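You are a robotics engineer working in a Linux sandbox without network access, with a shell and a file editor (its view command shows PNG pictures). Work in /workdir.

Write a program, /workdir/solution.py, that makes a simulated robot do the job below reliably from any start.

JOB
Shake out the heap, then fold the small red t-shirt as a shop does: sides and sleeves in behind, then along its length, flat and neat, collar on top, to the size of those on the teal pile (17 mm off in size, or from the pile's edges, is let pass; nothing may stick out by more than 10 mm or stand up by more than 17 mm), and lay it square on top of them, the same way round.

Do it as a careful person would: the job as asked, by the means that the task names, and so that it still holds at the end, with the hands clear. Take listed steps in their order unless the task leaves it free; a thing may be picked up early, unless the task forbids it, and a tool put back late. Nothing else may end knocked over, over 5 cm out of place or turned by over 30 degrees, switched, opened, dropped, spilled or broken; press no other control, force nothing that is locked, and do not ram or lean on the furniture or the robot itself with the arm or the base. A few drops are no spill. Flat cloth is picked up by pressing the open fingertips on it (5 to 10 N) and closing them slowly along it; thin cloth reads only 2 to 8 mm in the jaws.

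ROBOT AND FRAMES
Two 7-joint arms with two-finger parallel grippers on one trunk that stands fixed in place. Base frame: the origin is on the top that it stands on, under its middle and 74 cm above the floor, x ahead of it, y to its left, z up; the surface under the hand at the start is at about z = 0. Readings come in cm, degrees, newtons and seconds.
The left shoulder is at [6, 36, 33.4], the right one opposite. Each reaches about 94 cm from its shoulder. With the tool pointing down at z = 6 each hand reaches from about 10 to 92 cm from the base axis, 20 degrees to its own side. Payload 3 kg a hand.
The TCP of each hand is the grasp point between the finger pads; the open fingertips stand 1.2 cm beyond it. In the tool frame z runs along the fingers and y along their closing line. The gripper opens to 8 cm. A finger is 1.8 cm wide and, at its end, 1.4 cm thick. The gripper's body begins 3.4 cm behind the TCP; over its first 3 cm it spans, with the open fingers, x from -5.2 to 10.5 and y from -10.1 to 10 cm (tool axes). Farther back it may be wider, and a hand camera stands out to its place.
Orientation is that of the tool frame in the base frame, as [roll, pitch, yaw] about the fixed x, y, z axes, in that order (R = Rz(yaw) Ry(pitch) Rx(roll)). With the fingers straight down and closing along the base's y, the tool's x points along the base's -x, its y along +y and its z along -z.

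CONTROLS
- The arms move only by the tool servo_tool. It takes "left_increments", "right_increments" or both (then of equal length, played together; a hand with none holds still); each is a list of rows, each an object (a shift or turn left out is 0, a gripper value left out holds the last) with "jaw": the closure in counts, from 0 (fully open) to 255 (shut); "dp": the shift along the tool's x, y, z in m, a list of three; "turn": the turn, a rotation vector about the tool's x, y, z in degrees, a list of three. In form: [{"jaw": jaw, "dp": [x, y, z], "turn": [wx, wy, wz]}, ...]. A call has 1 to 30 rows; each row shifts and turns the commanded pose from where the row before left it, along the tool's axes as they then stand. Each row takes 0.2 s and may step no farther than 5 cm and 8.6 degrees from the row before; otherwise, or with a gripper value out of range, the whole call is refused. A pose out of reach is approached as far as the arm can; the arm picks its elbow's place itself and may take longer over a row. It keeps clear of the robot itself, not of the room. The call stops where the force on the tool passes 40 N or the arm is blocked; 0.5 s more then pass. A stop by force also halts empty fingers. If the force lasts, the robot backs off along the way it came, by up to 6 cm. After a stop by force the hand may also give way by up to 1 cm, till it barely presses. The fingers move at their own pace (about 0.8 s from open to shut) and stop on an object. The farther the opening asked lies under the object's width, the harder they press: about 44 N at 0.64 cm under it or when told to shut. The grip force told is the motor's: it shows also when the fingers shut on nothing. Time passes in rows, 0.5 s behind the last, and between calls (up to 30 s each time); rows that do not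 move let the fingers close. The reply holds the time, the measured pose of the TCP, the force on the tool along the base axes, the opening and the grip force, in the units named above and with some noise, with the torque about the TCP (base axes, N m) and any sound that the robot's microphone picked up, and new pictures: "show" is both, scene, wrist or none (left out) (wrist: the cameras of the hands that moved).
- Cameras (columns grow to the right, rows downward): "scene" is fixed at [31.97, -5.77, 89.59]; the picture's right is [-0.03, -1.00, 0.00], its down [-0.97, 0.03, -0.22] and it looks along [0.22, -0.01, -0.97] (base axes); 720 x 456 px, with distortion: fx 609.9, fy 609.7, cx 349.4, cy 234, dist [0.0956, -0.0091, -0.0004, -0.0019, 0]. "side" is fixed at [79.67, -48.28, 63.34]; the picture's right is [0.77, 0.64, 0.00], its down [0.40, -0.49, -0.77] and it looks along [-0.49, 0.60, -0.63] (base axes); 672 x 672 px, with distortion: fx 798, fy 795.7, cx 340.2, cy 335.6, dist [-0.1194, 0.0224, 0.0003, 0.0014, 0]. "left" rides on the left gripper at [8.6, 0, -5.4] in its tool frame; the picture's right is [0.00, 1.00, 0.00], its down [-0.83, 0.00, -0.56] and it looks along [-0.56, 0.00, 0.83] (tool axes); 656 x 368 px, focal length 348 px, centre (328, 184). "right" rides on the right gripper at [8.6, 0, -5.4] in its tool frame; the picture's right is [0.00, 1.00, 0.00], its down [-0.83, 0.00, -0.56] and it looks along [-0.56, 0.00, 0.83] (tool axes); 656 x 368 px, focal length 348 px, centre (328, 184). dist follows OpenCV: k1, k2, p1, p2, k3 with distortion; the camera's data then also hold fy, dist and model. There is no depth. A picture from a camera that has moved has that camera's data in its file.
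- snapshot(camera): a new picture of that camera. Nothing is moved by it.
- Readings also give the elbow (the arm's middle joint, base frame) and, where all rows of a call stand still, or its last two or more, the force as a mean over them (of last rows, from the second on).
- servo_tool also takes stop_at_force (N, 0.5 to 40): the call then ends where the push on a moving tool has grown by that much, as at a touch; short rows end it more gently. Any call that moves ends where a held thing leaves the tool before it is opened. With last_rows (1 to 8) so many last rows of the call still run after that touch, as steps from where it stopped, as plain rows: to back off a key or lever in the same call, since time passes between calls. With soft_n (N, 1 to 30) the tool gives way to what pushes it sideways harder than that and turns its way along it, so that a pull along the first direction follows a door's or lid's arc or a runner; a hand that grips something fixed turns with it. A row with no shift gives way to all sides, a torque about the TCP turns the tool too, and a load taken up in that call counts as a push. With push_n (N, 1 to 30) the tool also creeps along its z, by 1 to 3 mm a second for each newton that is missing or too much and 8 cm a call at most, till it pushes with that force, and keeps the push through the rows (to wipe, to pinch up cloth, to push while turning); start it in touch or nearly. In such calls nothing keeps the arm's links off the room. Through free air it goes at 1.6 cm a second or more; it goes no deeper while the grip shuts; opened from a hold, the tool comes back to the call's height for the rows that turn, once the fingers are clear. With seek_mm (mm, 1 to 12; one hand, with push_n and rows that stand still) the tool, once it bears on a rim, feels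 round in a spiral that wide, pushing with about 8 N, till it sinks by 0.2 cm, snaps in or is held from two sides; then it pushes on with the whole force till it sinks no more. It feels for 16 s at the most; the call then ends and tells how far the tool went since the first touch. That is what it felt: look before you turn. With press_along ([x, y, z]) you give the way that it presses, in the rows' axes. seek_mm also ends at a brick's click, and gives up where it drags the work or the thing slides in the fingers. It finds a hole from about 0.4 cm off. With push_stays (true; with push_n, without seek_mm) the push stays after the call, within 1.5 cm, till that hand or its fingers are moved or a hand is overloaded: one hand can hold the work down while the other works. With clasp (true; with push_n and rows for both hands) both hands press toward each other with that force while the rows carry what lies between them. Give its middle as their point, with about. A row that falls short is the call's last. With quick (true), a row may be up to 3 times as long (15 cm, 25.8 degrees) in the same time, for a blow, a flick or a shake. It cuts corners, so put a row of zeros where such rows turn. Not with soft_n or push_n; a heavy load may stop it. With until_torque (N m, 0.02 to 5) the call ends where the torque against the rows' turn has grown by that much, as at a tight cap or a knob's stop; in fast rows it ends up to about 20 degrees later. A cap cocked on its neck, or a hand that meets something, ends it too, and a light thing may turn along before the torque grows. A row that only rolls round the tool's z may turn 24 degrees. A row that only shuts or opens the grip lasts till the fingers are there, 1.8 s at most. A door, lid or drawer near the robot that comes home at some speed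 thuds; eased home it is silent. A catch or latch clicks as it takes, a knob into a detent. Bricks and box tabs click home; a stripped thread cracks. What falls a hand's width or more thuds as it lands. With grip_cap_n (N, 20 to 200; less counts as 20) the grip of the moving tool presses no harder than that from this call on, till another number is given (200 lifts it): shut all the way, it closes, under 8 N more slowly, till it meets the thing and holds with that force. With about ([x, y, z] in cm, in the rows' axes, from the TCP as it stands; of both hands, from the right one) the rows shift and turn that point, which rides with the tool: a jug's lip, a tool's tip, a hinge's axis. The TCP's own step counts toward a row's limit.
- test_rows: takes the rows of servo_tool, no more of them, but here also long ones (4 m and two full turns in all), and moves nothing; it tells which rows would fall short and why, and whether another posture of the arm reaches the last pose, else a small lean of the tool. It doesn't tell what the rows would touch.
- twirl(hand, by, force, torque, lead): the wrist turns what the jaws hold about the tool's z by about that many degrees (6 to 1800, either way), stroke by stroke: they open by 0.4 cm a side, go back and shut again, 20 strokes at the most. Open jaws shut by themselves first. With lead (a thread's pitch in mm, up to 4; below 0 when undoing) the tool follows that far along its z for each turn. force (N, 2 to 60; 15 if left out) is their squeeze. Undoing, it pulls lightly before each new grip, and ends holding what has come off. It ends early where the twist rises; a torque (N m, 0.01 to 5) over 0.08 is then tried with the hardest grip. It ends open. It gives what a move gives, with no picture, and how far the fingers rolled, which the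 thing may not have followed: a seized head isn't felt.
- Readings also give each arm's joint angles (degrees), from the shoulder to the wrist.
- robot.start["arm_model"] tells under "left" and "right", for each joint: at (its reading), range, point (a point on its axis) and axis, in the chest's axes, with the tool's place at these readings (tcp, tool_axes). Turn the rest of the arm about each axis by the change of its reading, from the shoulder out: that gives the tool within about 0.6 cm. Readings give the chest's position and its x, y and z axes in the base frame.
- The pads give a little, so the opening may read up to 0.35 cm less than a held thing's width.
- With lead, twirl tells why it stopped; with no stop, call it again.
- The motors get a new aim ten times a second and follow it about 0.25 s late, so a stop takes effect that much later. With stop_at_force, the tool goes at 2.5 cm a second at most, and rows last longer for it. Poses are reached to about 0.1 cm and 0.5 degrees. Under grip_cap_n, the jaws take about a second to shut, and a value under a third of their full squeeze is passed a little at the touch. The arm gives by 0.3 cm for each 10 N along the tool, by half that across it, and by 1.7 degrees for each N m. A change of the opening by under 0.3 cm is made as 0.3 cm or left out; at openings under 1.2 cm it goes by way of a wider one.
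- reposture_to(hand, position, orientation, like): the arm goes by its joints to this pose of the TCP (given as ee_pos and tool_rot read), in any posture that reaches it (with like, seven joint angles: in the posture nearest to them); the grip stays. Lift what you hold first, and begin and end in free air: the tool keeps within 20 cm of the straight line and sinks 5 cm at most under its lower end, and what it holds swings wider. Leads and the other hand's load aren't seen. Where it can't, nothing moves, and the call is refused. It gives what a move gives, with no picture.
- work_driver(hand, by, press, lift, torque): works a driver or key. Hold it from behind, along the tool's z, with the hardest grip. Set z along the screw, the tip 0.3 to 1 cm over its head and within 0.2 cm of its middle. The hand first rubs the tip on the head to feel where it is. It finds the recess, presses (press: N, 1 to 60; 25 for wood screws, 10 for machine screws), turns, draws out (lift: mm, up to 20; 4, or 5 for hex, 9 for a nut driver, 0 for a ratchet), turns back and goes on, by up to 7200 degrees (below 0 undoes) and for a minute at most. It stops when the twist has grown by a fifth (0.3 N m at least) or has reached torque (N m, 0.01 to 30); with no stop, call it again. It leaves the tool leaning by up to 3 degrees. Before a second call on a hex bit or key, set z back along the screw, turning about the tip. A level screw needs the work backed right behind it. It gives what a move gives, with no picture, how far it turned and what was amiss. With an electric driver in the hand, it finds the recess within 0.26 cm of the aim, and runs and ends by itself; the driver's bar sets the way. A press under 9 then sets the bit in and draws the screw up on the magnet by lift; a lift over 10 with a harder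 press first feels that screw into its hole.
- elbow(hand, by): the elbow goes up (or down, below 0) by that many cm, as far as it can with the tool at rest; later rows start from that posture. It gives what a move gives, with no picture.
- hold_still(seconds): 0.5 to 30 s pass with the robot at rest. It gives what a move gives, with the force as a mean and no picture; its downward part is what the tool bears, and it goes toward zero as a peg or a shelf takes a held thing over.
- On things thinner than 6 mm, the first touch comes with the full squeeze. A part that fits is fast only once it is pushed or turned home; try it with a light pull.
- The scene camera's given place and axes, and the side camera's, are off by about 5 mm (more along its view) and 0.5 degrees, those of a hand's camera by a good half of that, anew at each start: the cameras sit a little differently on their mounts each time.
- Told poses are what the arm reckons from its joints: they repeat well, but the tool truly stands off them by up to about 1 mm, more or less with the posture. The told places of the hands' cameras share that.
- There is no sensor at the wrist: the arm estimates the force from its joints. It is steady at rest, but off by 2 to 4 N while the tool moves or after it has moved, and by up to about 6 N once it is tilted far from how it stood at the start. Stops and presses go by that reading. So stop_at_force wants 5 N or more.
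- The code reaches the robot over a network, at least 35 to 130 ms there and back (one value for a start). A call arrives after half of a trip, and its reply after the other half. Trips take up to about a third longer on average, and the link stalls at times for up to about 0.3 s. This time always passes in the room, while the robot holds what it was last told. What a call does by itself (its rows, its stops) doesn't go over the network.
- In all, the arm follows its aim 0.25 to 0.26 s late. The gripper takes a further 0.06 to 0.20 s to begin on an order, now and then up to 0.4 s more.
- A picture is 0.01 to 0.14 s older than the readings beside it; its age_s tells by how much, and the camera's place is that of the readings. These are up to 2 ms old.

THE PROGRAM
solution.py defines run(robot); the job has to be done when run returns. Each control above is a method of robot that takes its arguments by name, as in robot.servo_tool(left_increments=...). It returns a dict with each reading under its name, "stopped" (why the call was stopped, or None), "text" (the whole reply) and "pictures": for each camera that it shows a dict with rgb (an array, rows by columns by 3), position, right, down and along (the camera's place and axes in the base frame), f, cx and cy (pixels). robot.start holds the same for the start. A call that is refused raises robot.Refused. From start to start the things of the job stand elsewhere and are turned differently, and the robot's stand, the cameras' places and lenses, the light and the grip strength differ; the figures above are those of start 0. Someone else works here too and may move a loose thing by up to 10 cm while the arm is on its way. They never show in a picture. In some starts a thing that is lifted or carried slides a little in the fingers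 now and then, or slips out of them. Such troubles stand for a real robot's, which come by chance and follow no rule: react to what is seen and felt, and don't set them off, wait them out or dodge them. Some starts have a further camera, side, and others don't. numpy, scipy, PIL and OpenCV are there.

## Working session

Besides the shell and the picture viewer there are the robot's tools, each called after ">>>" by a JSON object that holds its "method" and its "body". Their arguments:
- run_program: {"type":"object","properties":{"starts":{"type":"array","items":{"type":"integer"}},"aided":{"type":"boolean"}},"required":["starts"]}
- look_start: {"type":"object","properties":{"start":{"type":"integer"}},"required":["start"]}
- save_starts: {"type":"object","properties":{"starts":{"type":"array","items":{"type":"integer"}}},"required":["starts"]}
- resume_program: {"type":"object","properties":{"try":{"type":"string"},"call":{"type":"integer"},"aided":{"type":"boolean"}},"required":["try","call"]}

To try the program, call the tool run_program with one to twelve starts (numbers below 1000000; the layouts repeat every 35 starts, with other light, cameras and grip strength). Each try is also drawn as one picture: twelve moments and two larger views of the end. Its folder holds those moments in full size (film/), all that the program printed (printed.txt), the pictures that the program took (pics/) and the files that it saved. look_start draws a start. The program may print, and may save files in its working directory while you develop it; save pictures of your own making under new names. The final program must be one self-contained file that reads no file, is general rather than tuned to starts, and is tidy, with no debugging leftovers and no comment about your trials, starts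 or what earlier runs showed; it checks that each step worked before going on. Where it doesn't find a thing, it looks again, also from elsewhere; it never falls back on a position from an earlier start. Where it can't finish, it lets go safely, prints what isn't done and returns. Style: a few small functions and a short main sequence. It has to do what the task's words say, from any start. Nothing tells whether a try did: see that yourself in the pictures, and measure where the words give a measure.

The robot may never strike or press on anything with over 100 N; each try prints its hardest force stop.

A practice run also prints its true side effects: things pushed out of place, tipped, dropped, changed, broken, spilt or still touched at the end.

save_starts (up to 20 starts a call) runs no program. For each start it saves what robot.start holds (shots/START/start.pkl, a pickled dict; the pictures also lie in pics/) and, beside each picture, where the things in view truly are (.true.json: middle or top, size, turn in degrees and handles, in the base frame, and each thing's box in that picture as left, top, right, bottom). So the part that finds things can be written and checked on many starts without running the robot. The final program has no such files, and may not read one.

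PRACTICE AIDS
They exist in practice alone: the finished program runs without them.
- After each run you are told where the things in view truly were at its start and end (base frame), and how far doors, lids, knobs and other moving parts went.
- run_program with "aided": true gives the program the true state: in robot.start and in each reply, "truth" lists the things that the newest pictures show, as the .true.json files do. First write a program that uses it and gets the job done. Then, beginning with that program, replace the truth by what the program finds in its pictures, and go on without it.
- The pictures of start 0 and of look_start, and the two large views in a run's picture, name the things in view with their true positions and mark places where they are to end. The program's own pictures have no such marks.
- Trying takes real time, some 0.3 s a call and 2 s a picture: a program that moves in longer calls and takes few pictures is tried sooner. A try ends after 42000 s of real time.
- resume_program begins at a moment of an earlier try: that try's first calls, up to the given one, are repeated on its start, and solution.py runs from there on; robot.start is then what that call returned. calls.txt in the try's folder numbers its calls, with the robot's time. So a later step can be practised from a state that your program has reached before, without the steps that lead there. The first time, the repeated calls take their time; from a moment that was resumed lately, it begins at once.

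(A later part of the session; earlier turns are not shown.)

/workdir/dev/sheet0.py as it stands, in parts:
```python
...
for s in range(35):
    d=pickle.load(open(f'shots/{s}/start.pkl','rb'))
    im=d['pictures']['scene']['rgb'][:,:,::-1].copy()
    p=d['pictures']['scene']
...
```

View /workdir/viz/starts0.jpg

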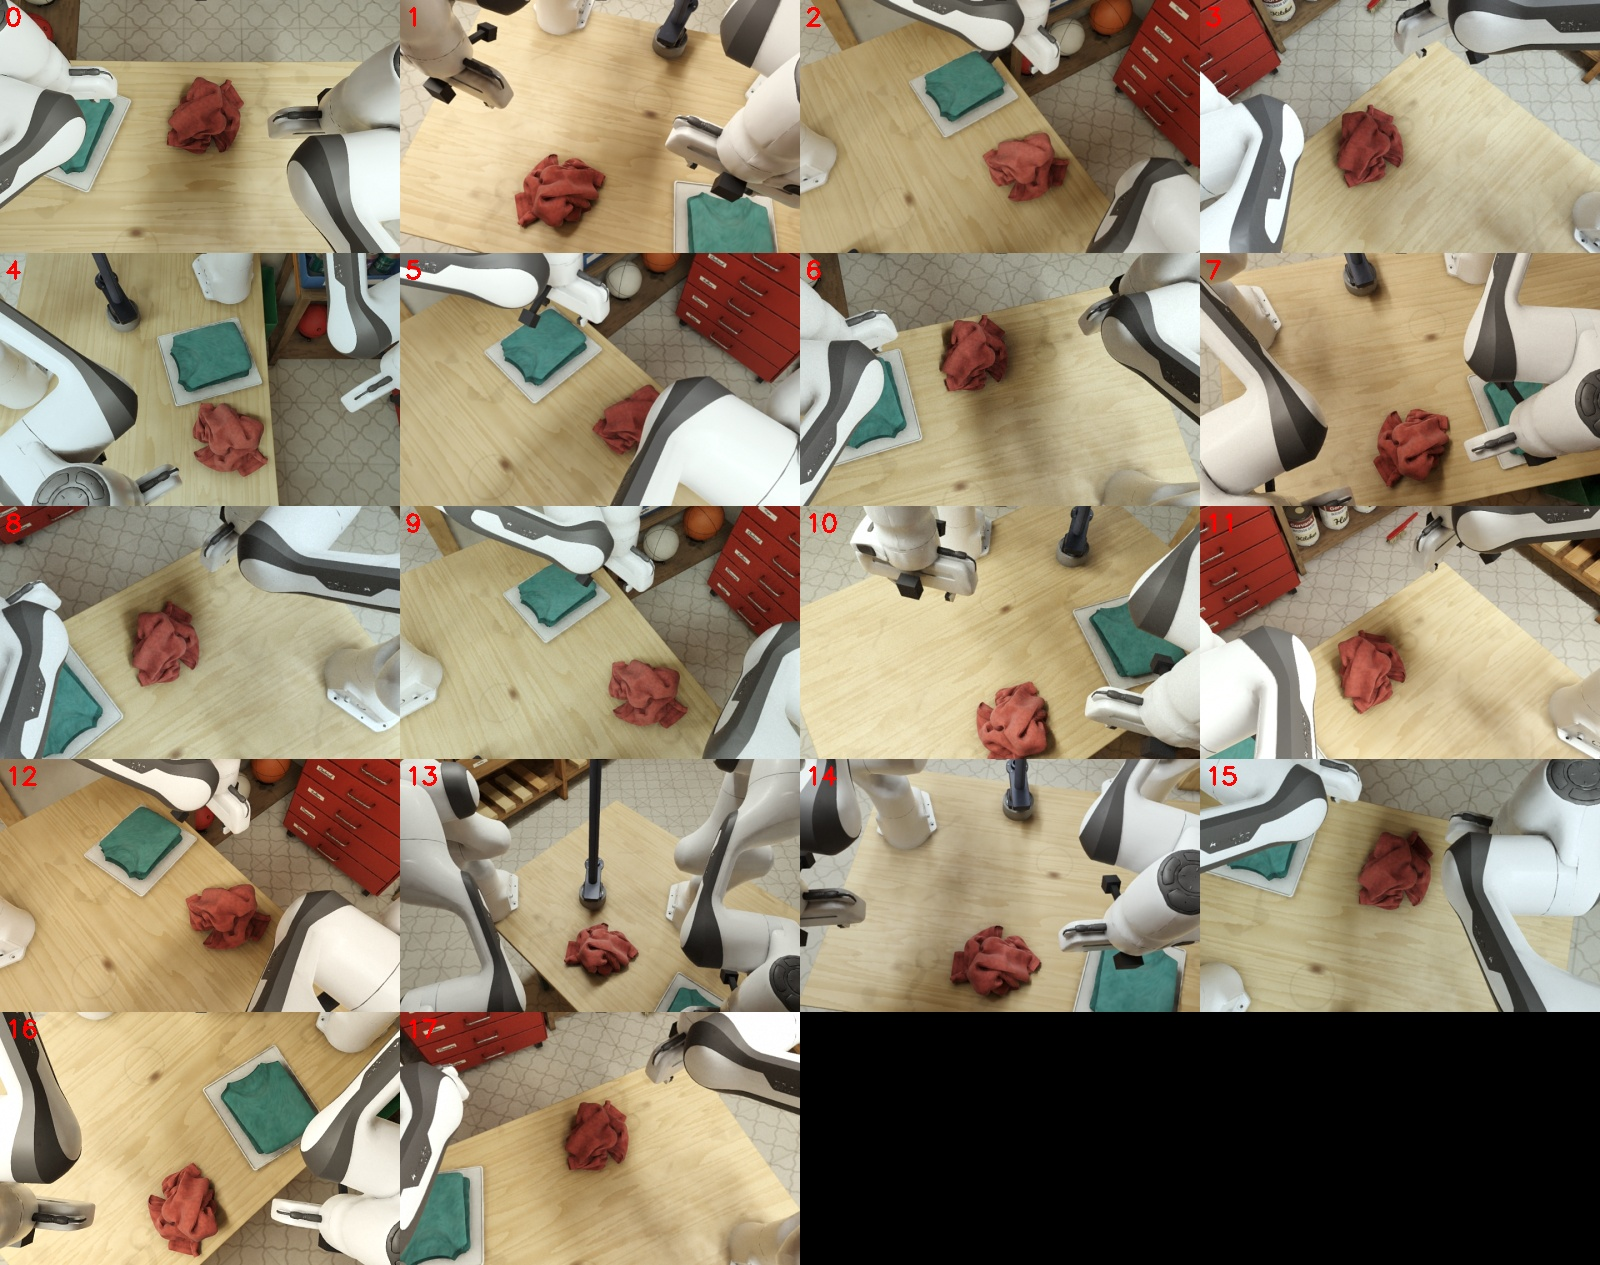

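View /workdir/viz/starts1.jpg

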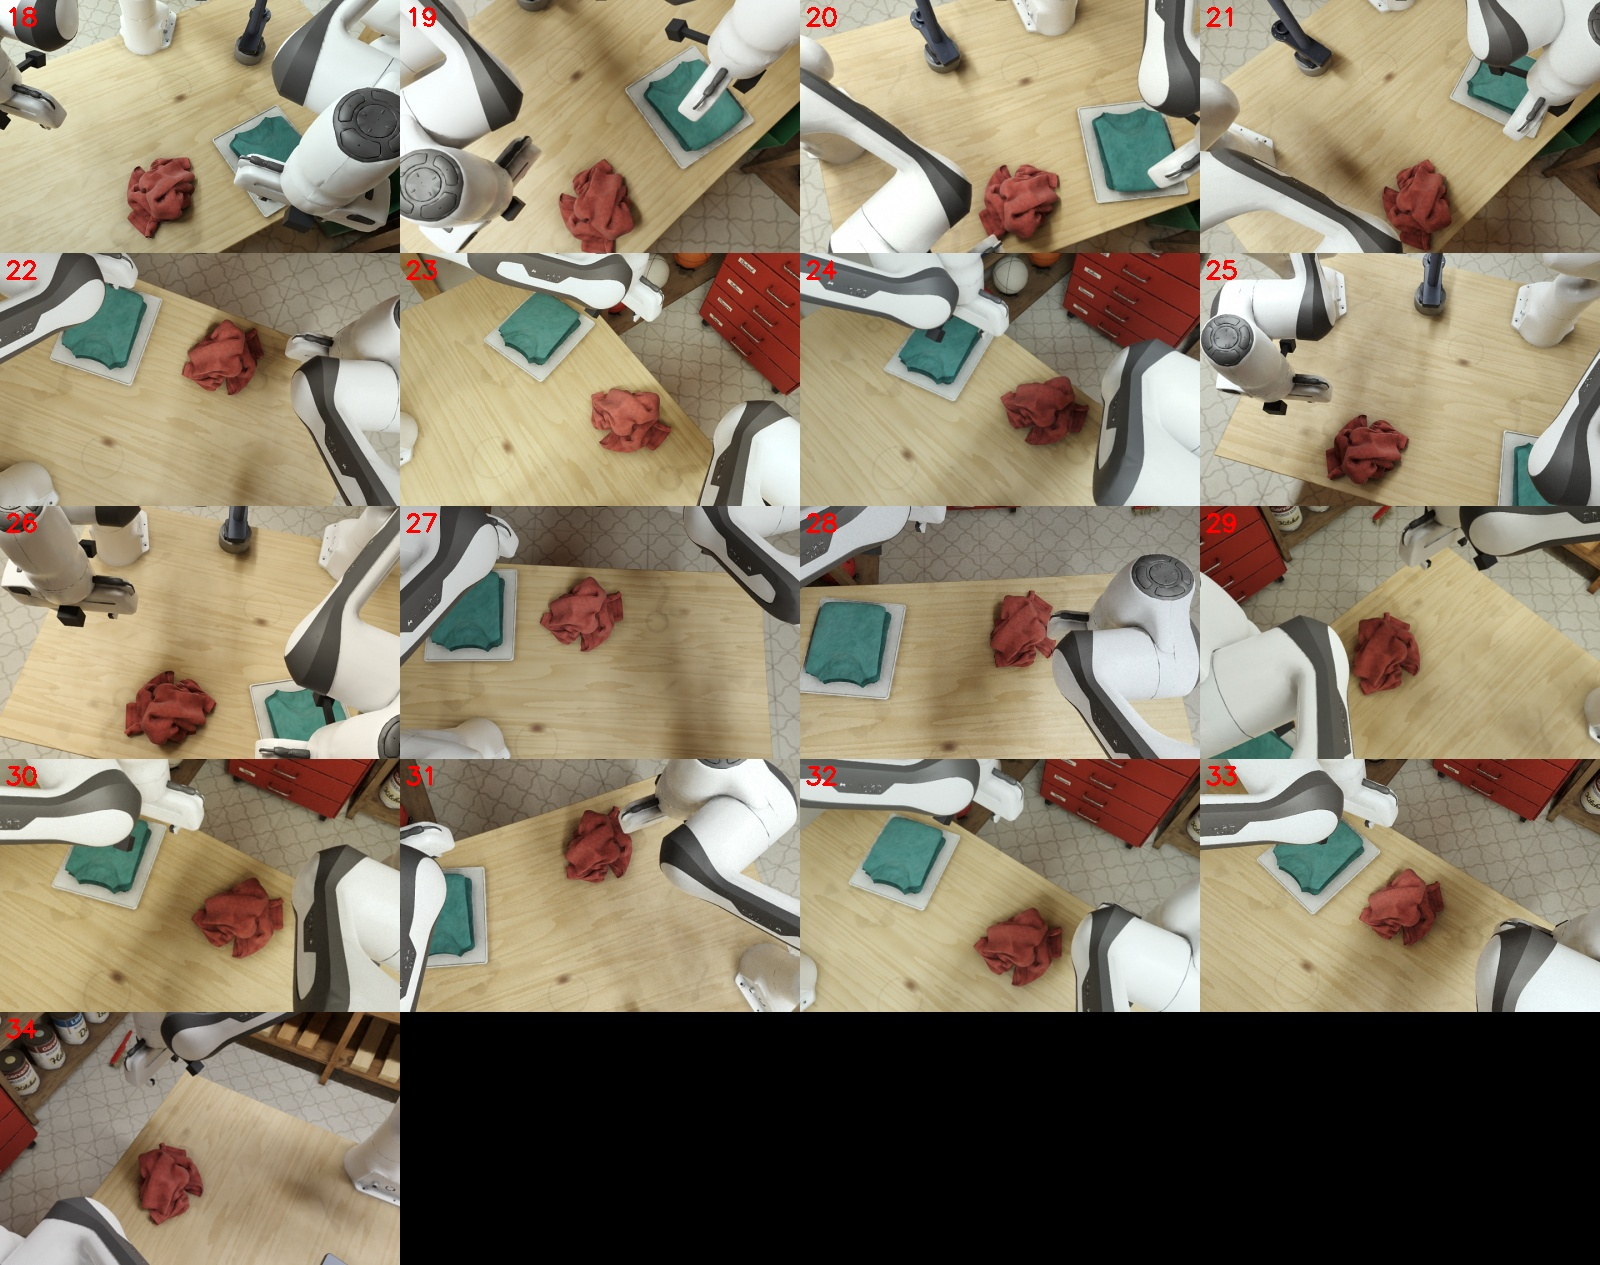

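```bash
cd /workdir; cat > dev/geo.py <<'E'
import numpy as np, cv2
def project(cam, P):
    d=np.asarray(P,float)-np.asarray(cam['position'],float)
    z=d@np.asarray(cam['along']); zz=np.where(z>1e-3,z,1e-3)
    x=d@np.asarray(cam['right'])/zz; y=d@np.asarray(cam['down'])/zz
    r2=x*x+y*y
    if cam.get('dist') is not None:
        k1,k2,p1,p2,k3=cam['dist']
        g=1+k1*r2+k2*r2**2+k3*r2**3
        x,y=x*g+2*p1*x*y+p2*(r2+2*x*x), y*g+p1*(r2+2*y*y)+2*p2*x*y
    u=cam['f']*x+cam['cx']; v=cam.get('fy',cam['f'])*y+cam['cy']
    bad=(z<=1e-3)|(r2>1.6)
    return np.where(bad,-1e4,u),np.where(bad,-1e4,v)
def ortho(cam,z=0,x0=-15,x1=90,y0=-75,y1=75,s=3):
    X,Y=np.meshgrid(np.arange(x1,x0,-1/s),np.arange(y1,y0,-1/s),indexing='ij')
    u,v=project(cam,np.stack([X,Y,X*0+z],-1))
    return cv2.remap(cam['rgb'],u.astype(np.float32),v.astype(np.float32),cv2.INTER_LINEAR)
E
cat > dev/sheet1.py <<'E'
import pickle, cv2, numpy as np, sys
sys.path.insert(0,'dev')
from geo import *
ims=[]
for s in range(35):
    d=pickle.load(open(f'shots/{s}/start.pkl','rb'))
    S=2.2
    os_=[ortho(d['pictures'][c],s=S) for c in ['scene','side','left','right']]
    # prefer wood-coloured px
    out=os_[0].copy()
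    def wood(o):
        h=cv2.cvtColor(o,cv2.COLOR_RGB2HSV); return (h[...,1]>60)&(h[...,2]>40)
    for o in os_[1:]:
        m=(~wood(out)&wood(o))|(out.sum(-1)==0)
        out[m]=o[m]
    im=out[:,:,::-1].copy()
    for x in range(0,90,20): cv2.line(im,(0,int((90-x)*S)),(im.shape[1],int((90-x)*S)),(255,0,0),1)
    for y in range(-60,75,20): cv2.line(im,(int((75-y)*S),0),(int((75-y)*S),im.shape[0]),(255,0,0),1)
    cv2.putText(im,str(s),(5,25),0,0.8,(0,255,255),2)
    ims.append(im)
ims.append(ims[0]*0)
cv2.imwrite(f'viz/tops.jpg',np.vstack([np.hstack(ims[i*6:i*6+6]) for i in range(6)]))
E
python3 dev/sheet1.py; python3 -c "import mujoco; print(mujoco.__version__)"
```

```text
3.10.0
```

View /workdir/viz/tops.jpg

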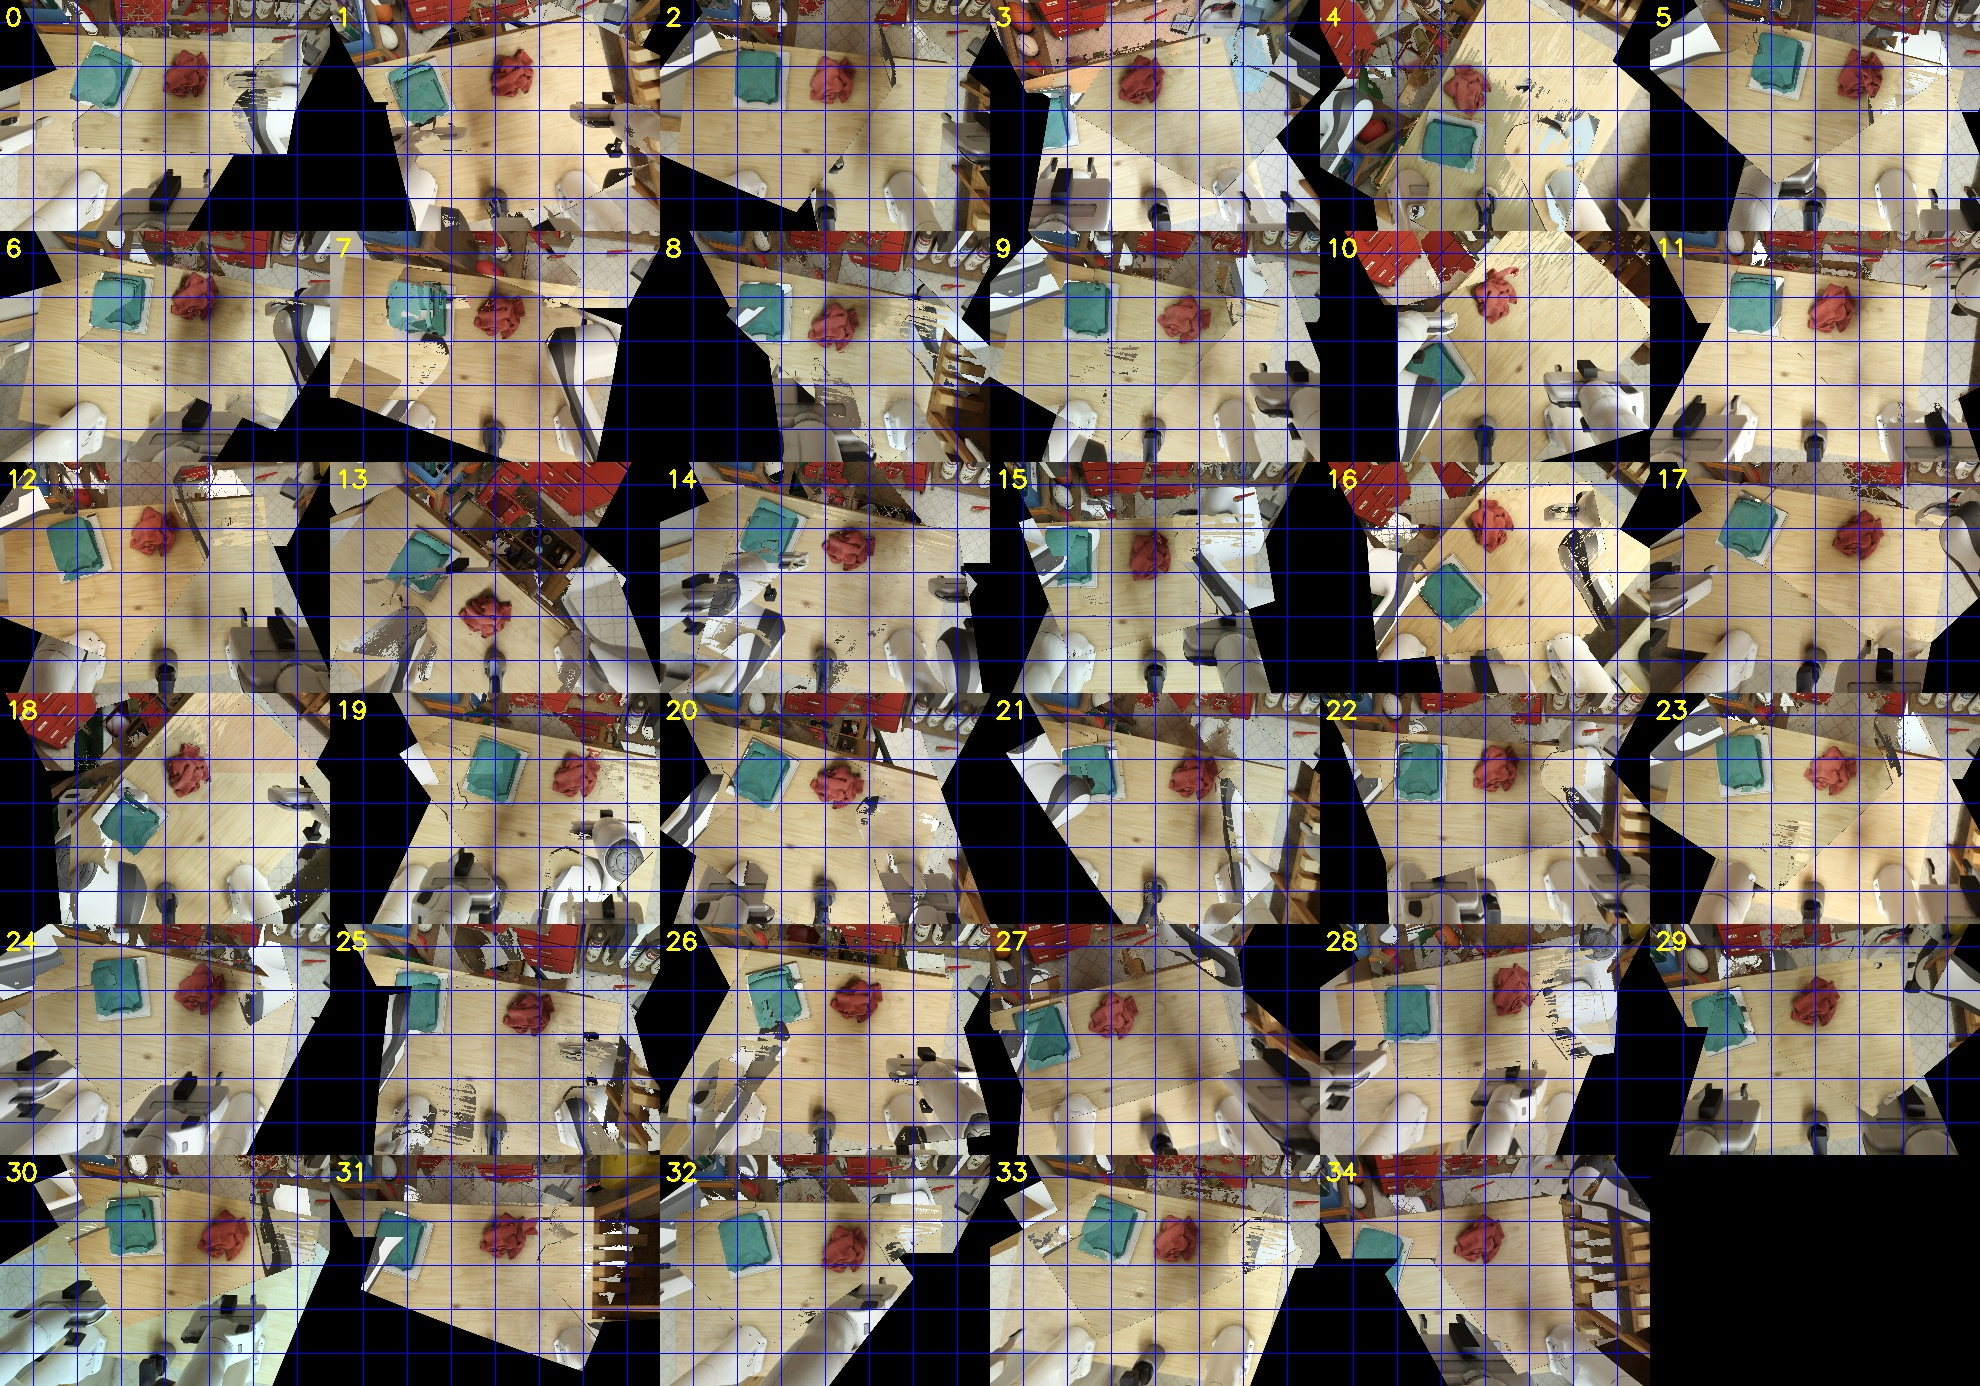

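```bash
cd /workdir; cat > dev/base0.py <<'E'
import numpy as np, cv2, time, pickle
from scipy.spatial.transform import Rotation as Rot
HANDS=('left','right')
def down(yaw=0,tilt=0):
    return Rot.from_euler('z',yaw,degrees=True)*Rot.from_euler('y',tilt,degrees=True)*Rot.from_euler('y',180,degrees=True)
class Rig:
    def __init__(s,robot):
        s.robot=robot; s.r=robot.start; s.t0=time.time()
    def pos(s,h): return np.array(s.r[h+'_ee_pos'])
    def rot(s,h): return Rot.from_euler('xyz',s.r[h+'_tool_rot'],degrees=True)
    def rows(s,h,poses):
        p,R=s.pos(h),s.rot(h); out=[]
        for q,Q in poses:
            out.append(dict(dp=(R.inv().apply(q-p)/100).tolist(),turn=(R.inv()*Q).as_rotvec(degrees=True).tolist())); p,R=q,Q
        return out
    def move(s,step=4.5,n=None,jaw=None,**kw):
        goals={h:kw.pop(h) for h in HANDS if h in kw}
        N=n or 1
        for h,(q,Q) in goals.items():
            Q=Q or s.rot(h); goals[h]=(np.array(q,float),Q)
            N=max(N,int(np.ceil(np.linalg.norm(q-s.pos(h))/step)),int(np.ceil(np.degrees((s.rot(h).inv()*Q).magnitude())/8.3)))
        args={}
        for h,(q,Q) in goals.items():
            p,R=s.pos(h),s.rot(h); w=(R.inv()*Q).as_rotvec()
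            args[h+'_increments']=s.rows(h,[(p+(q-p)*k/N,R*Rot.from_rotvec(w*k/N)) for k in range(1,N+1)])
            if jaw is not None: args[h+'_increments'][0]['jaw']=jaw
        for i in range(0,N,30):
            s.call('servo_tool',**{k:v[i:i+30] for k,v in args.items()},**kw)
    def call(s,name,**kw):
        t=time.time(); s.r=getattr(s.robot,name)(**kw); r=s.r
        print(f"{name} real {time.time()-t:.1f} clk {r['clock']}",*[f"{h[0]} {r[h+'_ee_pos']} {r[h+'_tool_rot']} F{r[h+'_force']} g{r[h+'_finger_gap']}/{r[h+'_grasp_force']}" for h in HANDS],r['stopped'])
        return r
    def jaw(s,hs,v,n=1,**kw):
        return s.call('servo_tool',**{h+'_increments':[dict(jaw=v)]*n for h in hs},**kw)
    def snap(s,c):
        t=time.time(); r=s.robot.snapshot(camera=c); print('snap',c,round(time.time()-t,1), list(r.keys())[:6]); 
        for x in r.get('truth',[]) if not isinstance(r.get('truth'),dict) else r['truth']['things']:
            if 'red' in x['name']: print('   ',x)
        return r
E
cat dev/base0.py > solution.py; cat >> solution.py <<'E'
def run(robot):
    g=Rig(robot)
    print(robot.start['truth'])
    g.move(left=([35,45,40],down()),right=([35,-45,40],down()))
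    print(g.snap('scene')['text'])
    g.move(right=([56,-9,20],down()))
    g.move(right=([56,-9,5],down()))
    g.jaw(['right'],255)
    print(g.r['text'])
    g.move(right=([45,-9,65],down()))
    g.snap('scene'); g.snap('side')
    g.move(right=([45,-9,20],down()),step=3)
    g.move(right=([45,-9,65],down()))
    g.snap('side')
    g.move(right=([55,10,50],down()))
    g.move(right=([35,-35,5],down()))
    g.jaw(['right'],0)
    g.move(right=([35,-45,40],down()))
    g.snap('scene'); g.snap('side')
E
```

```text
(no output)
```

>>> {"method": "run_program", "body": {"starts": [0], "aided": true}}

```text
start 0: the program ran to its end; ended at 32 s after 17 calls; force stops 0; side effects: none; picture: runs/004_start0/film.png
truly, at the start (base frame, cm): small red t-shirt middle [55.9, -9.7, 3.1], its own corners (two of the hem, then the upper outer ends) [[59.1, -8.6, 0.8], [56.6, -7.9, 0.1], [50.1, -1.1, 0.1], [58.6, -19.7, 0.2]], the middle of its top edge [51.5, -11.4, 0.2], 21% lying open; folded teal t-shirt middle [54.7, 26.7, 3.6], turned 68.0 degrees; folded teal t-shirt middle [53.8, 26.4, 1.5], turned 65.0 degrees; t-shirt tray middle [54.1, 26.5, 0.5], turned 66.0 degrees
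truly, at the end (base frame, cm): small red t-shirt middle [37.9, -30.8, 1.9], its own corners (two of the hem, then the upper outer ends) [[38.8, -33.8, 1.6], [37.4, -27.4, 2.5], [34.4, -19.1, 0.4], [52.9, -19.4, 0.1]], the middle of its top edge [35.5, -23.6, 1.1], 31% lying open
 56.9], 'corners': [[35.2, -8.7, 50.3], [37.3, -15.3, 46.6], [58.6, -9.8, 48.3], [58.1, -8.2, 48.7]], 'top_z': 68.2, 'own_corners': [[48.1, -9.3, 59.6], [45.3, -9.4, 55.0], [41.2, -4.0, 47.1], [55.3, -10.0, 39.6]], 'lies_open': 0.14, 'neck': [40.3, -11.7, 48.2]}
servo_tool real 40.7 clk 16.7 l [35.04, 44.96, 39.98] [-180.0, 0.0, -179.9] F[-0.4, 1.1, 0.8] g7.99/0.0 r [44.9, -8.73, 20.1] [179.7, -0.1, 179.9] F[-0.2, 0.0, -0.5] g0.83/30.9 None
servo_tool real 28.3 clk 19.4 l [35.04, 44.96, 39.98] [-180.0, 0.0, -179.9] F[-0.4, 0.9, 0.9] g7.99/0.0 r [44.96, -9.1, 65.0] [179.7, -0.1, 180.0] F[-0.7, 0.7, -0.4] g0.83/31.2 None
snap side 2.1 ['stopped', 'text', 'taken', 'truth', 'pictures']
    {'name': 'small red t-shirt', 'centre': [45.6, -9.3, 56.8], 'corners': [[35.8, -7.9, 49.7], [37.0, -15.2, 46.6], [58.3, -9.5, 48.0], [57.7, -7.9, 48.4]], 'top_z': 68.1, 'own_corners': [[48.0, -9.1, 59.4], [45.2, -9.1, 54.9], [40.9, -3.9, 47.0], [54.9, -9.9, 39.6]], 'lies_open': 0.14, 'neck': [40.3, -11.6, 48.1]}
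servo_tool real 19.6 clk 21.4 l [35.03, 45.0, 39.98] [-180.0, 0.0, -179.9] F[-0.4, 1.5, 0.8] g7.99/0.1 r [54.97, 10.12, 49.91] [-179.7, 0.0, -179.6] F[-0.8, 0.9, -1.4] g0.83/31.0 None
servo_tool real 45.7 clk 25.7 l [35.04, 44.96, 39.98] [-180.0, 0.0, -179.9] F[-0.2, 0.8, 0.9] g7.99/0.1 r [35.03, -34.97, 4.98] [-179.9, 0.2, 179.9] F[-0.3, 1.3, -0.8] g0.83/31.1 None
servo_tool real 12.3 clk 27.1 l [35.04, 44.96, 39.98] [-180.0, 0.0, -179.9] F[-0.3, 0.9, 0.9] g7.99/0.0 r [35.03, -34.98, 4.98] [-179.9, 0.2, 179.9] F[-0.3, 1.0, -0.6] g7.98/0.0 None
servo_tool real 31.7 clk 32.2 l [35.04, 44.96, 39.98] [-180.0, 0.0, -179.9] F[0.6, 1.0, 0.0] g7.99/0.0 r [34.97, -45.07, 39.99] [179.9, 0.3, 180.0] F[0.0, 1.1, -1.1] g7.98/0.1 None
snap scene 1.1 ['stopped', 'text', 'taken', 'truth', 'pictures']
    {'name': 'small red t-shirt', 'centre': [37.9, -30.8, 1.9], 'corners': [[30.0, -20.5, 0.8], [31.0, -36.8, 1.9], [43.6, -41.1, 3.2], [54.0, -19.7, 0.2]], 'top_z': 6.6, 'own_corners': [[38.8, -33.8, 1.6], [37.4, -27.4, 2.5], [34.4, -19.1, 0.4], [52.9, -19.4, 0.1]], 'lies_open': 0.31, 'neck': [35.5, -23.6, 1.1]}
snap side 1.0 ['stopped', 'text', 'taken', 'truth', 'pictures']
    {'name': 'small red t-shirt', 'centre': [37.9, -30.8, 1.9], 'corners': [[30.0, -20.5, 0.8], [31.0, -36.8, 1.9], [43.6, -41.1, 3.2], [54.0, -19.7, 0.2]], 'top_z': 6.6, 'own_corners': [[38.8, -33.8, 1.6], [37.4, -27.4, 2.5], [34.4, -19.1, 0.4], [52.9, -19.4, 0.1]], 'lies_open': 0.31, 'neck': [35.5, -23.6, 1.1]}
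```

```bash
cd /workdir; ls -R runs/004_start0 | head -60; head -c 3500 runs/004_start0/printed.txt; cat runs/004_start0/calls.txt | cut -c1-200
```

```text
runs/004_start0:
calls.txt
film
film.png
pics
printed.txt
solution.py

runs/004_start0/film:
00_0s.png
01_2s.png
02_2s.png
03_9s.png
04_13s.png
05_19s.png
06_19s.png
07_26s.png
08_32s.png
09_32s.png
10_32s.png
11_32s.png

runs/004_start0/pics:
000_left.json
000_left.png
000_right.json
000_right.png
000_scene.json
000_scene.png
000_side.json
000_side.png
002_scene.json
002_scene.png
008_scene.json
008_scene.png
009_side.json
009_side.png
013_side.json
013_side.png
020_scene.json
020_scene.png
021_side.json
021_side.png
[{'name': 'small red t-shirt', 'centre': [55.9, -9.7, 3.1], 'corners': [[47.3, -15.7, 0.5], [65.7, -17.5, 1.9], [64.8, -7.6, 7.4], [48.8, 0.8, 0.2]], 'top_z': 10.1, 'own_corners': [[59.1, -8.6, 0.8], [56.6, -7.9, 0.1], [50.1, -1.1, 0.1], [58.6, -19.7, 0.2]], 'lies_open': 0.21, 'neck': [51.5, -11.4, 0.2]}, {'name': 'folded teal t-shirt', 'centre': [54.7, 26.7, 3.6], 'size': [18.9, 22.9, 2.1], 'yaw': 68.0, 'tilt': 0, 'foot_top_z': [2.6, 4.7]}, {'name': 'folded teal t-shirt', 'centre': [53.8, 26.4, 1.5], 'size': [18.9, 22.9, 2.1], 'yaw': 65.0, 'tilt': 0, 'foot_top_z': [0.3, 2.7]}, {'name': 't-shirt tray', 'centre': [54.1, 26.5, 0.5], 'size': [24.0, 27.0, 0.9], 'yaw': 66.0, 'tilt': 0, 'foot_top_z': [0.0, 0.9]}]
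servo_tool real 1.4 clk 2.4 l [34.99, 44.97, 39.98] [-179.8, 0.2, 180.0] F[-0.5, 0.9, 0.8] g7.99/0.1 r [34.94, -45.03, 40.0] [179.9, 0.0, -180.0] F[-0.9, 0.8, -0.6] g7.99/0.0 None
snap scene 1.0 ['stopped', 'text', 'taken', 'truth', 'pictures']
    {'name': 'small red t-shirt', 'centre': [55.9, -9.7, 3.1], 'corners': [[47.3, -15.7, 0.5], [65.7, -17.5, 1.9], [64.8, -7.6, 7.4], [48.8, 0.8, 0.2]], 'top_z': 10.1, 'own_corners': [[59.1, -8.6, 0.8], [56.6, -7.9, 0.1], [50.1, -1.1, 0.1], [58.6, -19.7, 0.2]], 'lies_open': 0.21, 'neck': [51.5, -11.4, 0.2]}
taken
servo_tool real 1.7 clk 5.4 l [35.04, 44.97, 39.98] [-180.0, 0.0, -179.9] F[-0.4, 1.1, 1.0] g7.99/0.1 r [55.95, -9.01, 19.91] [-179.9, -0.2, -180.0] F[-0.2, -0.4, 1.1] g7.99/0.1 None
servo_tool real 4.2 clk 6.8 l [35.04, 44.96, 39.98] [-180.0, 0.0, -179.9] F[-0.3, 1.1, 0.8] g7.99/0.2 r [56.08, -8.97, 4.97] [-179.9, 0.1, -180.0] F[-0.9, 1.3, 0.6] g7.99/0.1 None
servo_tool real 25.0 clk 9.3 l [35.04, 44.96, 39.98] [-180.0, 0.0, -179.9] F[-0.2, 1.1, 0.8] g7.99/0.0 r [56.06, -8.98, 5.0] [-179.8, 0.2, 179.9] F[-0.8, 1.3, 0.5] g0.83/31.3 None
clock: 9.3
left_ee_pos: [35.04, 44.96, 39.98]
left_tool_rot: [-180.0, 0.0, -179.9]
left_force: [-0.2, 1.1, 0.8]
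left_mean force: [-0.26, 1.05, 0.85]
left_ft_torque: [-0.1, 0.01, 0.0]
left_finger_gap: 7.99
left_grasp_force: 0.0
left_joint angles: [-0.4, -48.7, -12.9, 149.5, -9.8, 78.7, -7.0]
left_elbow: [-12.51, 37.72, 60.3]
right_ee_pos: [56.06, -8.98, 5.0]
right_tool_rot: [-179.8, 0.2, 179.9]
right_force: [-0.8, 1.3, 0.5]
right_mean force: [-0.93, 1.24, 0.43]
right_ft_torque: [-0.03, -0.05, 0.0]
right_finger_gap: 0.83
right_grasp_force: 31.3
right_joint angles: [14.0, 32.0, 13.3, 121.7, -15.7, 27.8, 39.3]
right_elbow: [28.38, -28.51, 55.99]
right joints allow a turn about the tool's z of: [130.0, -280.0]
chest position: [-0.0, 0.0, 33.39]
chest axes: [[1.0, 0.0, 0.0], [0.0, 1.0, 0.0], [0.0, 0.0, 1.0]]
servo_tool real 37.4 clk 12.7 l [35.04, 44.96, 39.98] [-180.0, 0.0, -179.9] F[-0.4, 1.1, 0.8] g7.99/0.0 r [45.03, -9.23, 65.04] [-179.9, 0.2, -180.0] F[0.0, 0.3, -0.9] g0.83/30.8 None
snap scene 1.4 ['stopped', 'text', 'taken', 'truth', 'pictures']
    {'name': 'small red t-shirt', 'centre': [45.6, -9.4, 56.9], 'corners': [[35.8, -8.0, 49.8], [37.2, -15.4, 46.7], [58.5, -9.8, 48.2], [57.9, -8.2, 48.6]], 'top_z': 68.2, 'own_corners': [[48.1, -9.3, 59.5], [45.3, -9.4, 55.0], [40.8, -3.8, 47.1], [55.1, -10.1, 39.5]], 'lies_open': 0.14, 'neck': [40.3, -11.7, 48.2]}
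snap side 2.5 ['stopped', 'text', 'taken', 'truth', 'pictures']
    {'name': 'small red t-shirt', 'centre': [45.7, -9.4, 56.9], 'corners': [[35.2, -8.7, 50.3], [37.3, -15.3, 46.6], [58.6, -9.8, 48.3], [58.1, -8.2, 48.7]], 'top_z': 68.2, 'own_corners': [[48.1, -9.3, 59.6], [45.3, -9.4, 55.0], [41.21 2.4 s servo_tool
2 2.5 s snapshot
3 5.4 s servo_tool
4 6.8 s servo_tool
5 9.3 s servo_tool
6 12.7 s servo_tool
7 12.8 s snapshot
8 12.9 s snapshot
9 16.7 s servo_tool
10 19.4 s servo_tool
11 19.4 s snapshot
12 21.4 s servo_tool
13 25.7 s servo_tool
14 27.1 s servo_tool
15 32.2 s servo_tool
16 32.3 s snapshot
17 32.4 s snapshot
```

View /workdir/runs/004_start0/film.png

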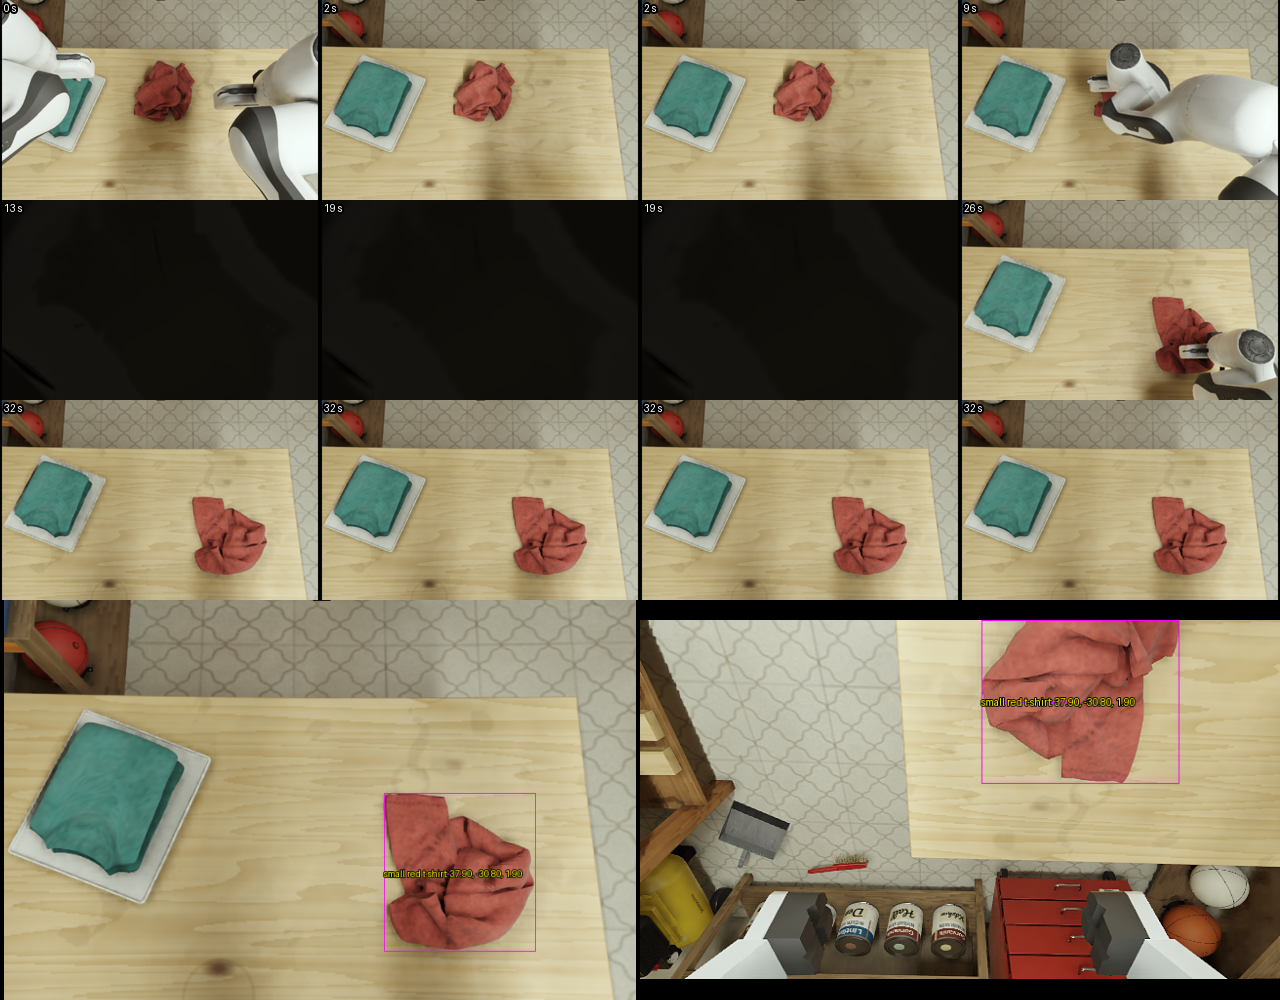

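```bash
cd /workdir; python3 -c "
import cv2,numpy as np,pickle
a=cv2.imread('runs/004_start0/pics/020_scene.png')[170:390,400:620]
b=cv2.imread('runs/004_start0/pics/002_scene.png')[100:320,260:480]
c=cv2.imread('runs/004_start0/pics/002_scene.png')[120:340,10:230]
d=pickle.load(open('shots/0/start.pkl','rb'))['pictures']
e=d['right']['rgb'][40:260,385:605,::-1]
f=d['side']['rgb'][452:672,290:510,::-1]
g=d['side']['rgb'][250:470,452:672,::-1]
R=lambda x:cv2.resize(x,None,fx=2.6,fy=2.6,interpolation=cv2.INTER_CUBIC)
cv2.imwrite('viz/a.jpg',np.vstack([np.hstack([R(a),R(b),R(c)]),np.hstack([R(e),R(f),R(g)])]))
"
```

```text
(no output)
```

View /workdir/viz/a.jpg

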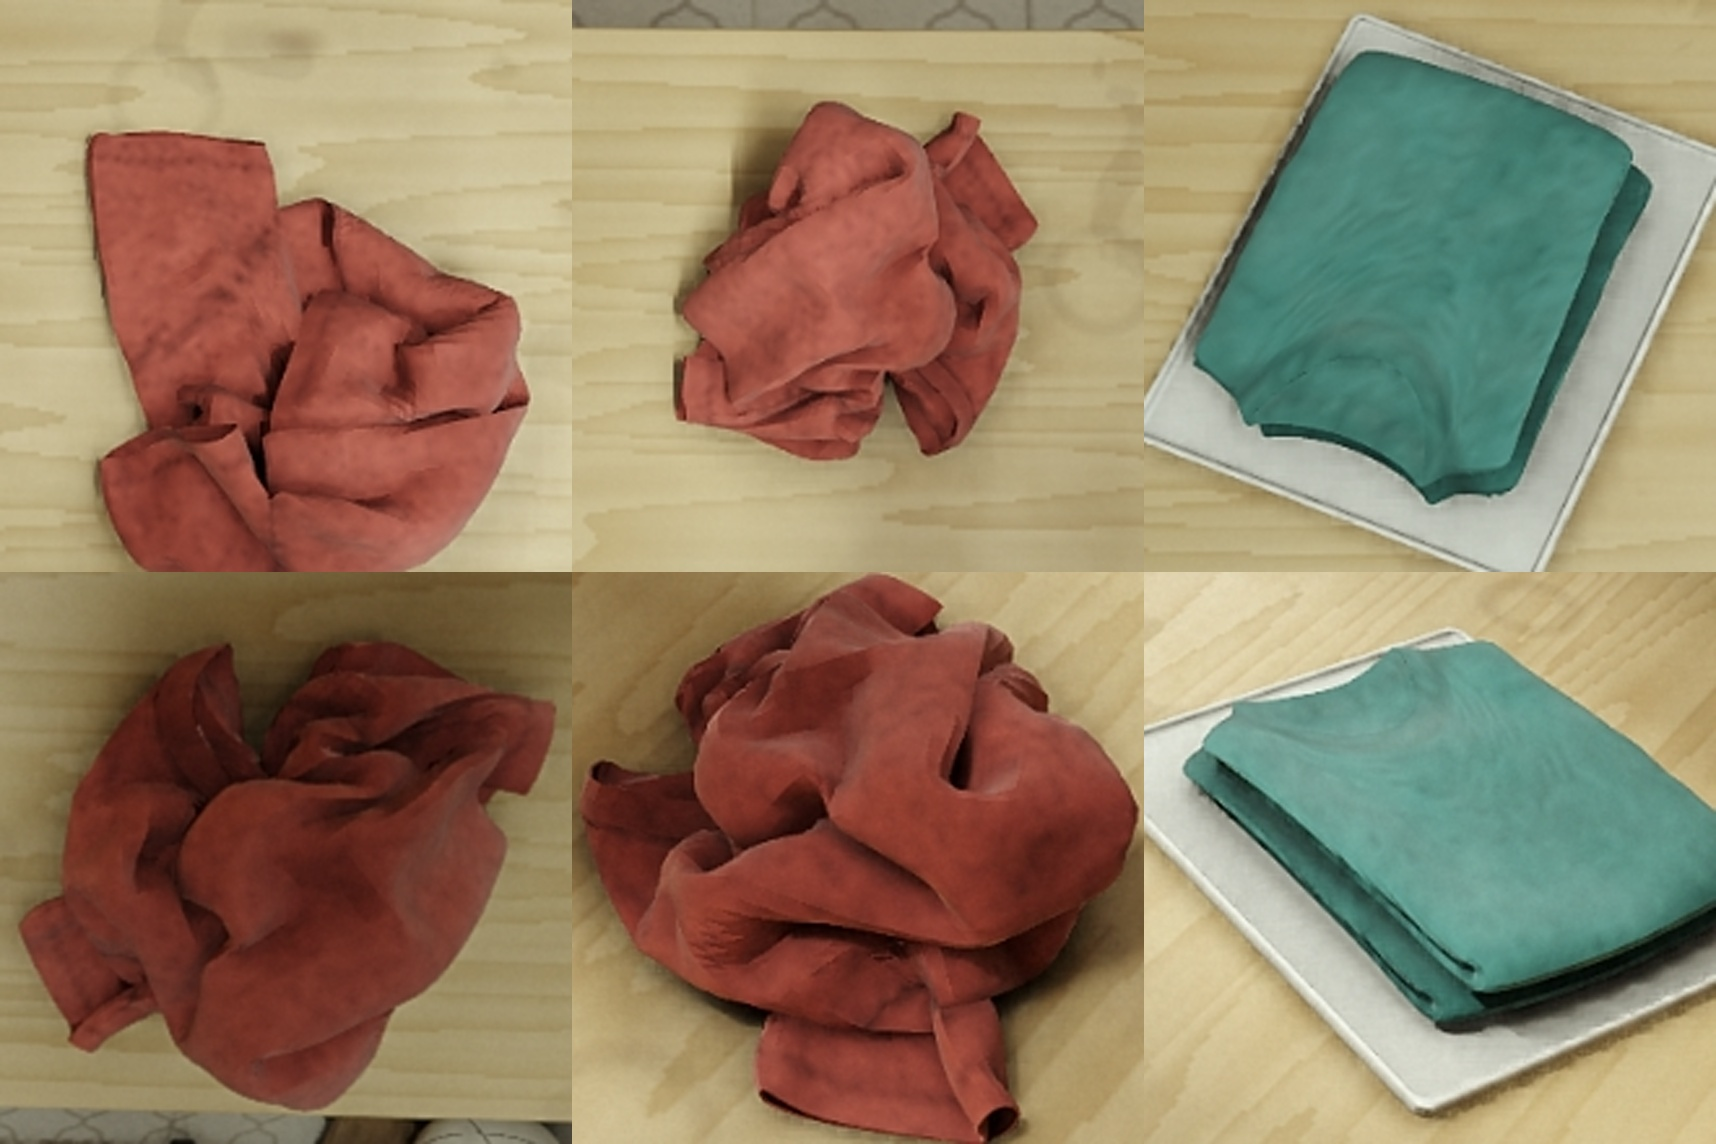

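```bash
cd /workdir; cat dev/base0.py > solution.py; cat >> solution.py <<'E'
def red(r): return [x for x in r['truth'] if 'red' in x['name']][0]
def pinch(g,h,p,yaw,gap=5):
    g.move(**{h:([p[0],p[1],12],down(yaw))},jaw=int(255*(1-gap/8)))
    g.move(**{h:([p[0],p[1],3],down(yaw))})
    g.move(**{h:([p[0],p[1],0],down(yaw))},n=6,stop_at_force=6)
    j0=255*(1-gap/8)
    g.call('servo_tool',**{h+'_increments':[dict(jaw=int(j)) for j in np.linspace(j0,255,7)[1:]]})
def run(robot):
    g=Rig(robot)
    t=red(robot.start); c=np.array(t['centre'][:2])
    a,b=[np.array(x[:2]) for x in t['own_corners'][2:]]
    if a[1]<b[1]: a,b=b,a
    u=(a-b)/np.linalg.norm(a-b); yaw=np.degrees(np.arctan2(u[1],u[0]))-90
    g.move(right=([45,-40,30],down(90+yaw)),left=([45,30,30],down(-90+yaw)))
    pinch(g,'right',b+u*0.7,90+yaw)
    pinch(g,'left',a-u*0.7,-90+yaw)
    y0=-15
    g.move(left=([*a,25],None),right=([*b,25],None))
    g.move(left=([35,y0+20,55],down(-90)),right=([35,y0-20,55],down(90)),show='both')
    g.snap('side')
    for w in (22,24,26,28,30):
        g.move(left=([35,y0+w,55],down(-90)),right=([35,y0-w,55],down(90)),stop_at_force=5)
        g.snap('scene')
        if g.r['stopped']: break
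    w-=2
    g.move(left=([20,y0+w,44],down(-90)),right=([20,y0-w,44],down(90)),show='both')
    g.snap('side')
    g.move(left=([66,y0+w,2],down(-90)),right=([66,y0-w,2],down(90)),show='both')
    g.jaw(HANDS,100)
    g.move(left=([66,y0+w+2,15],down(-90)),right=([66,y0-w-2,15],down(90)))
    g.move(left=([35,45,40],down()),right=([35,-55,40],down()))
    g.snap('scene'); g.snap('side')
E
```

```text
(no output)
```

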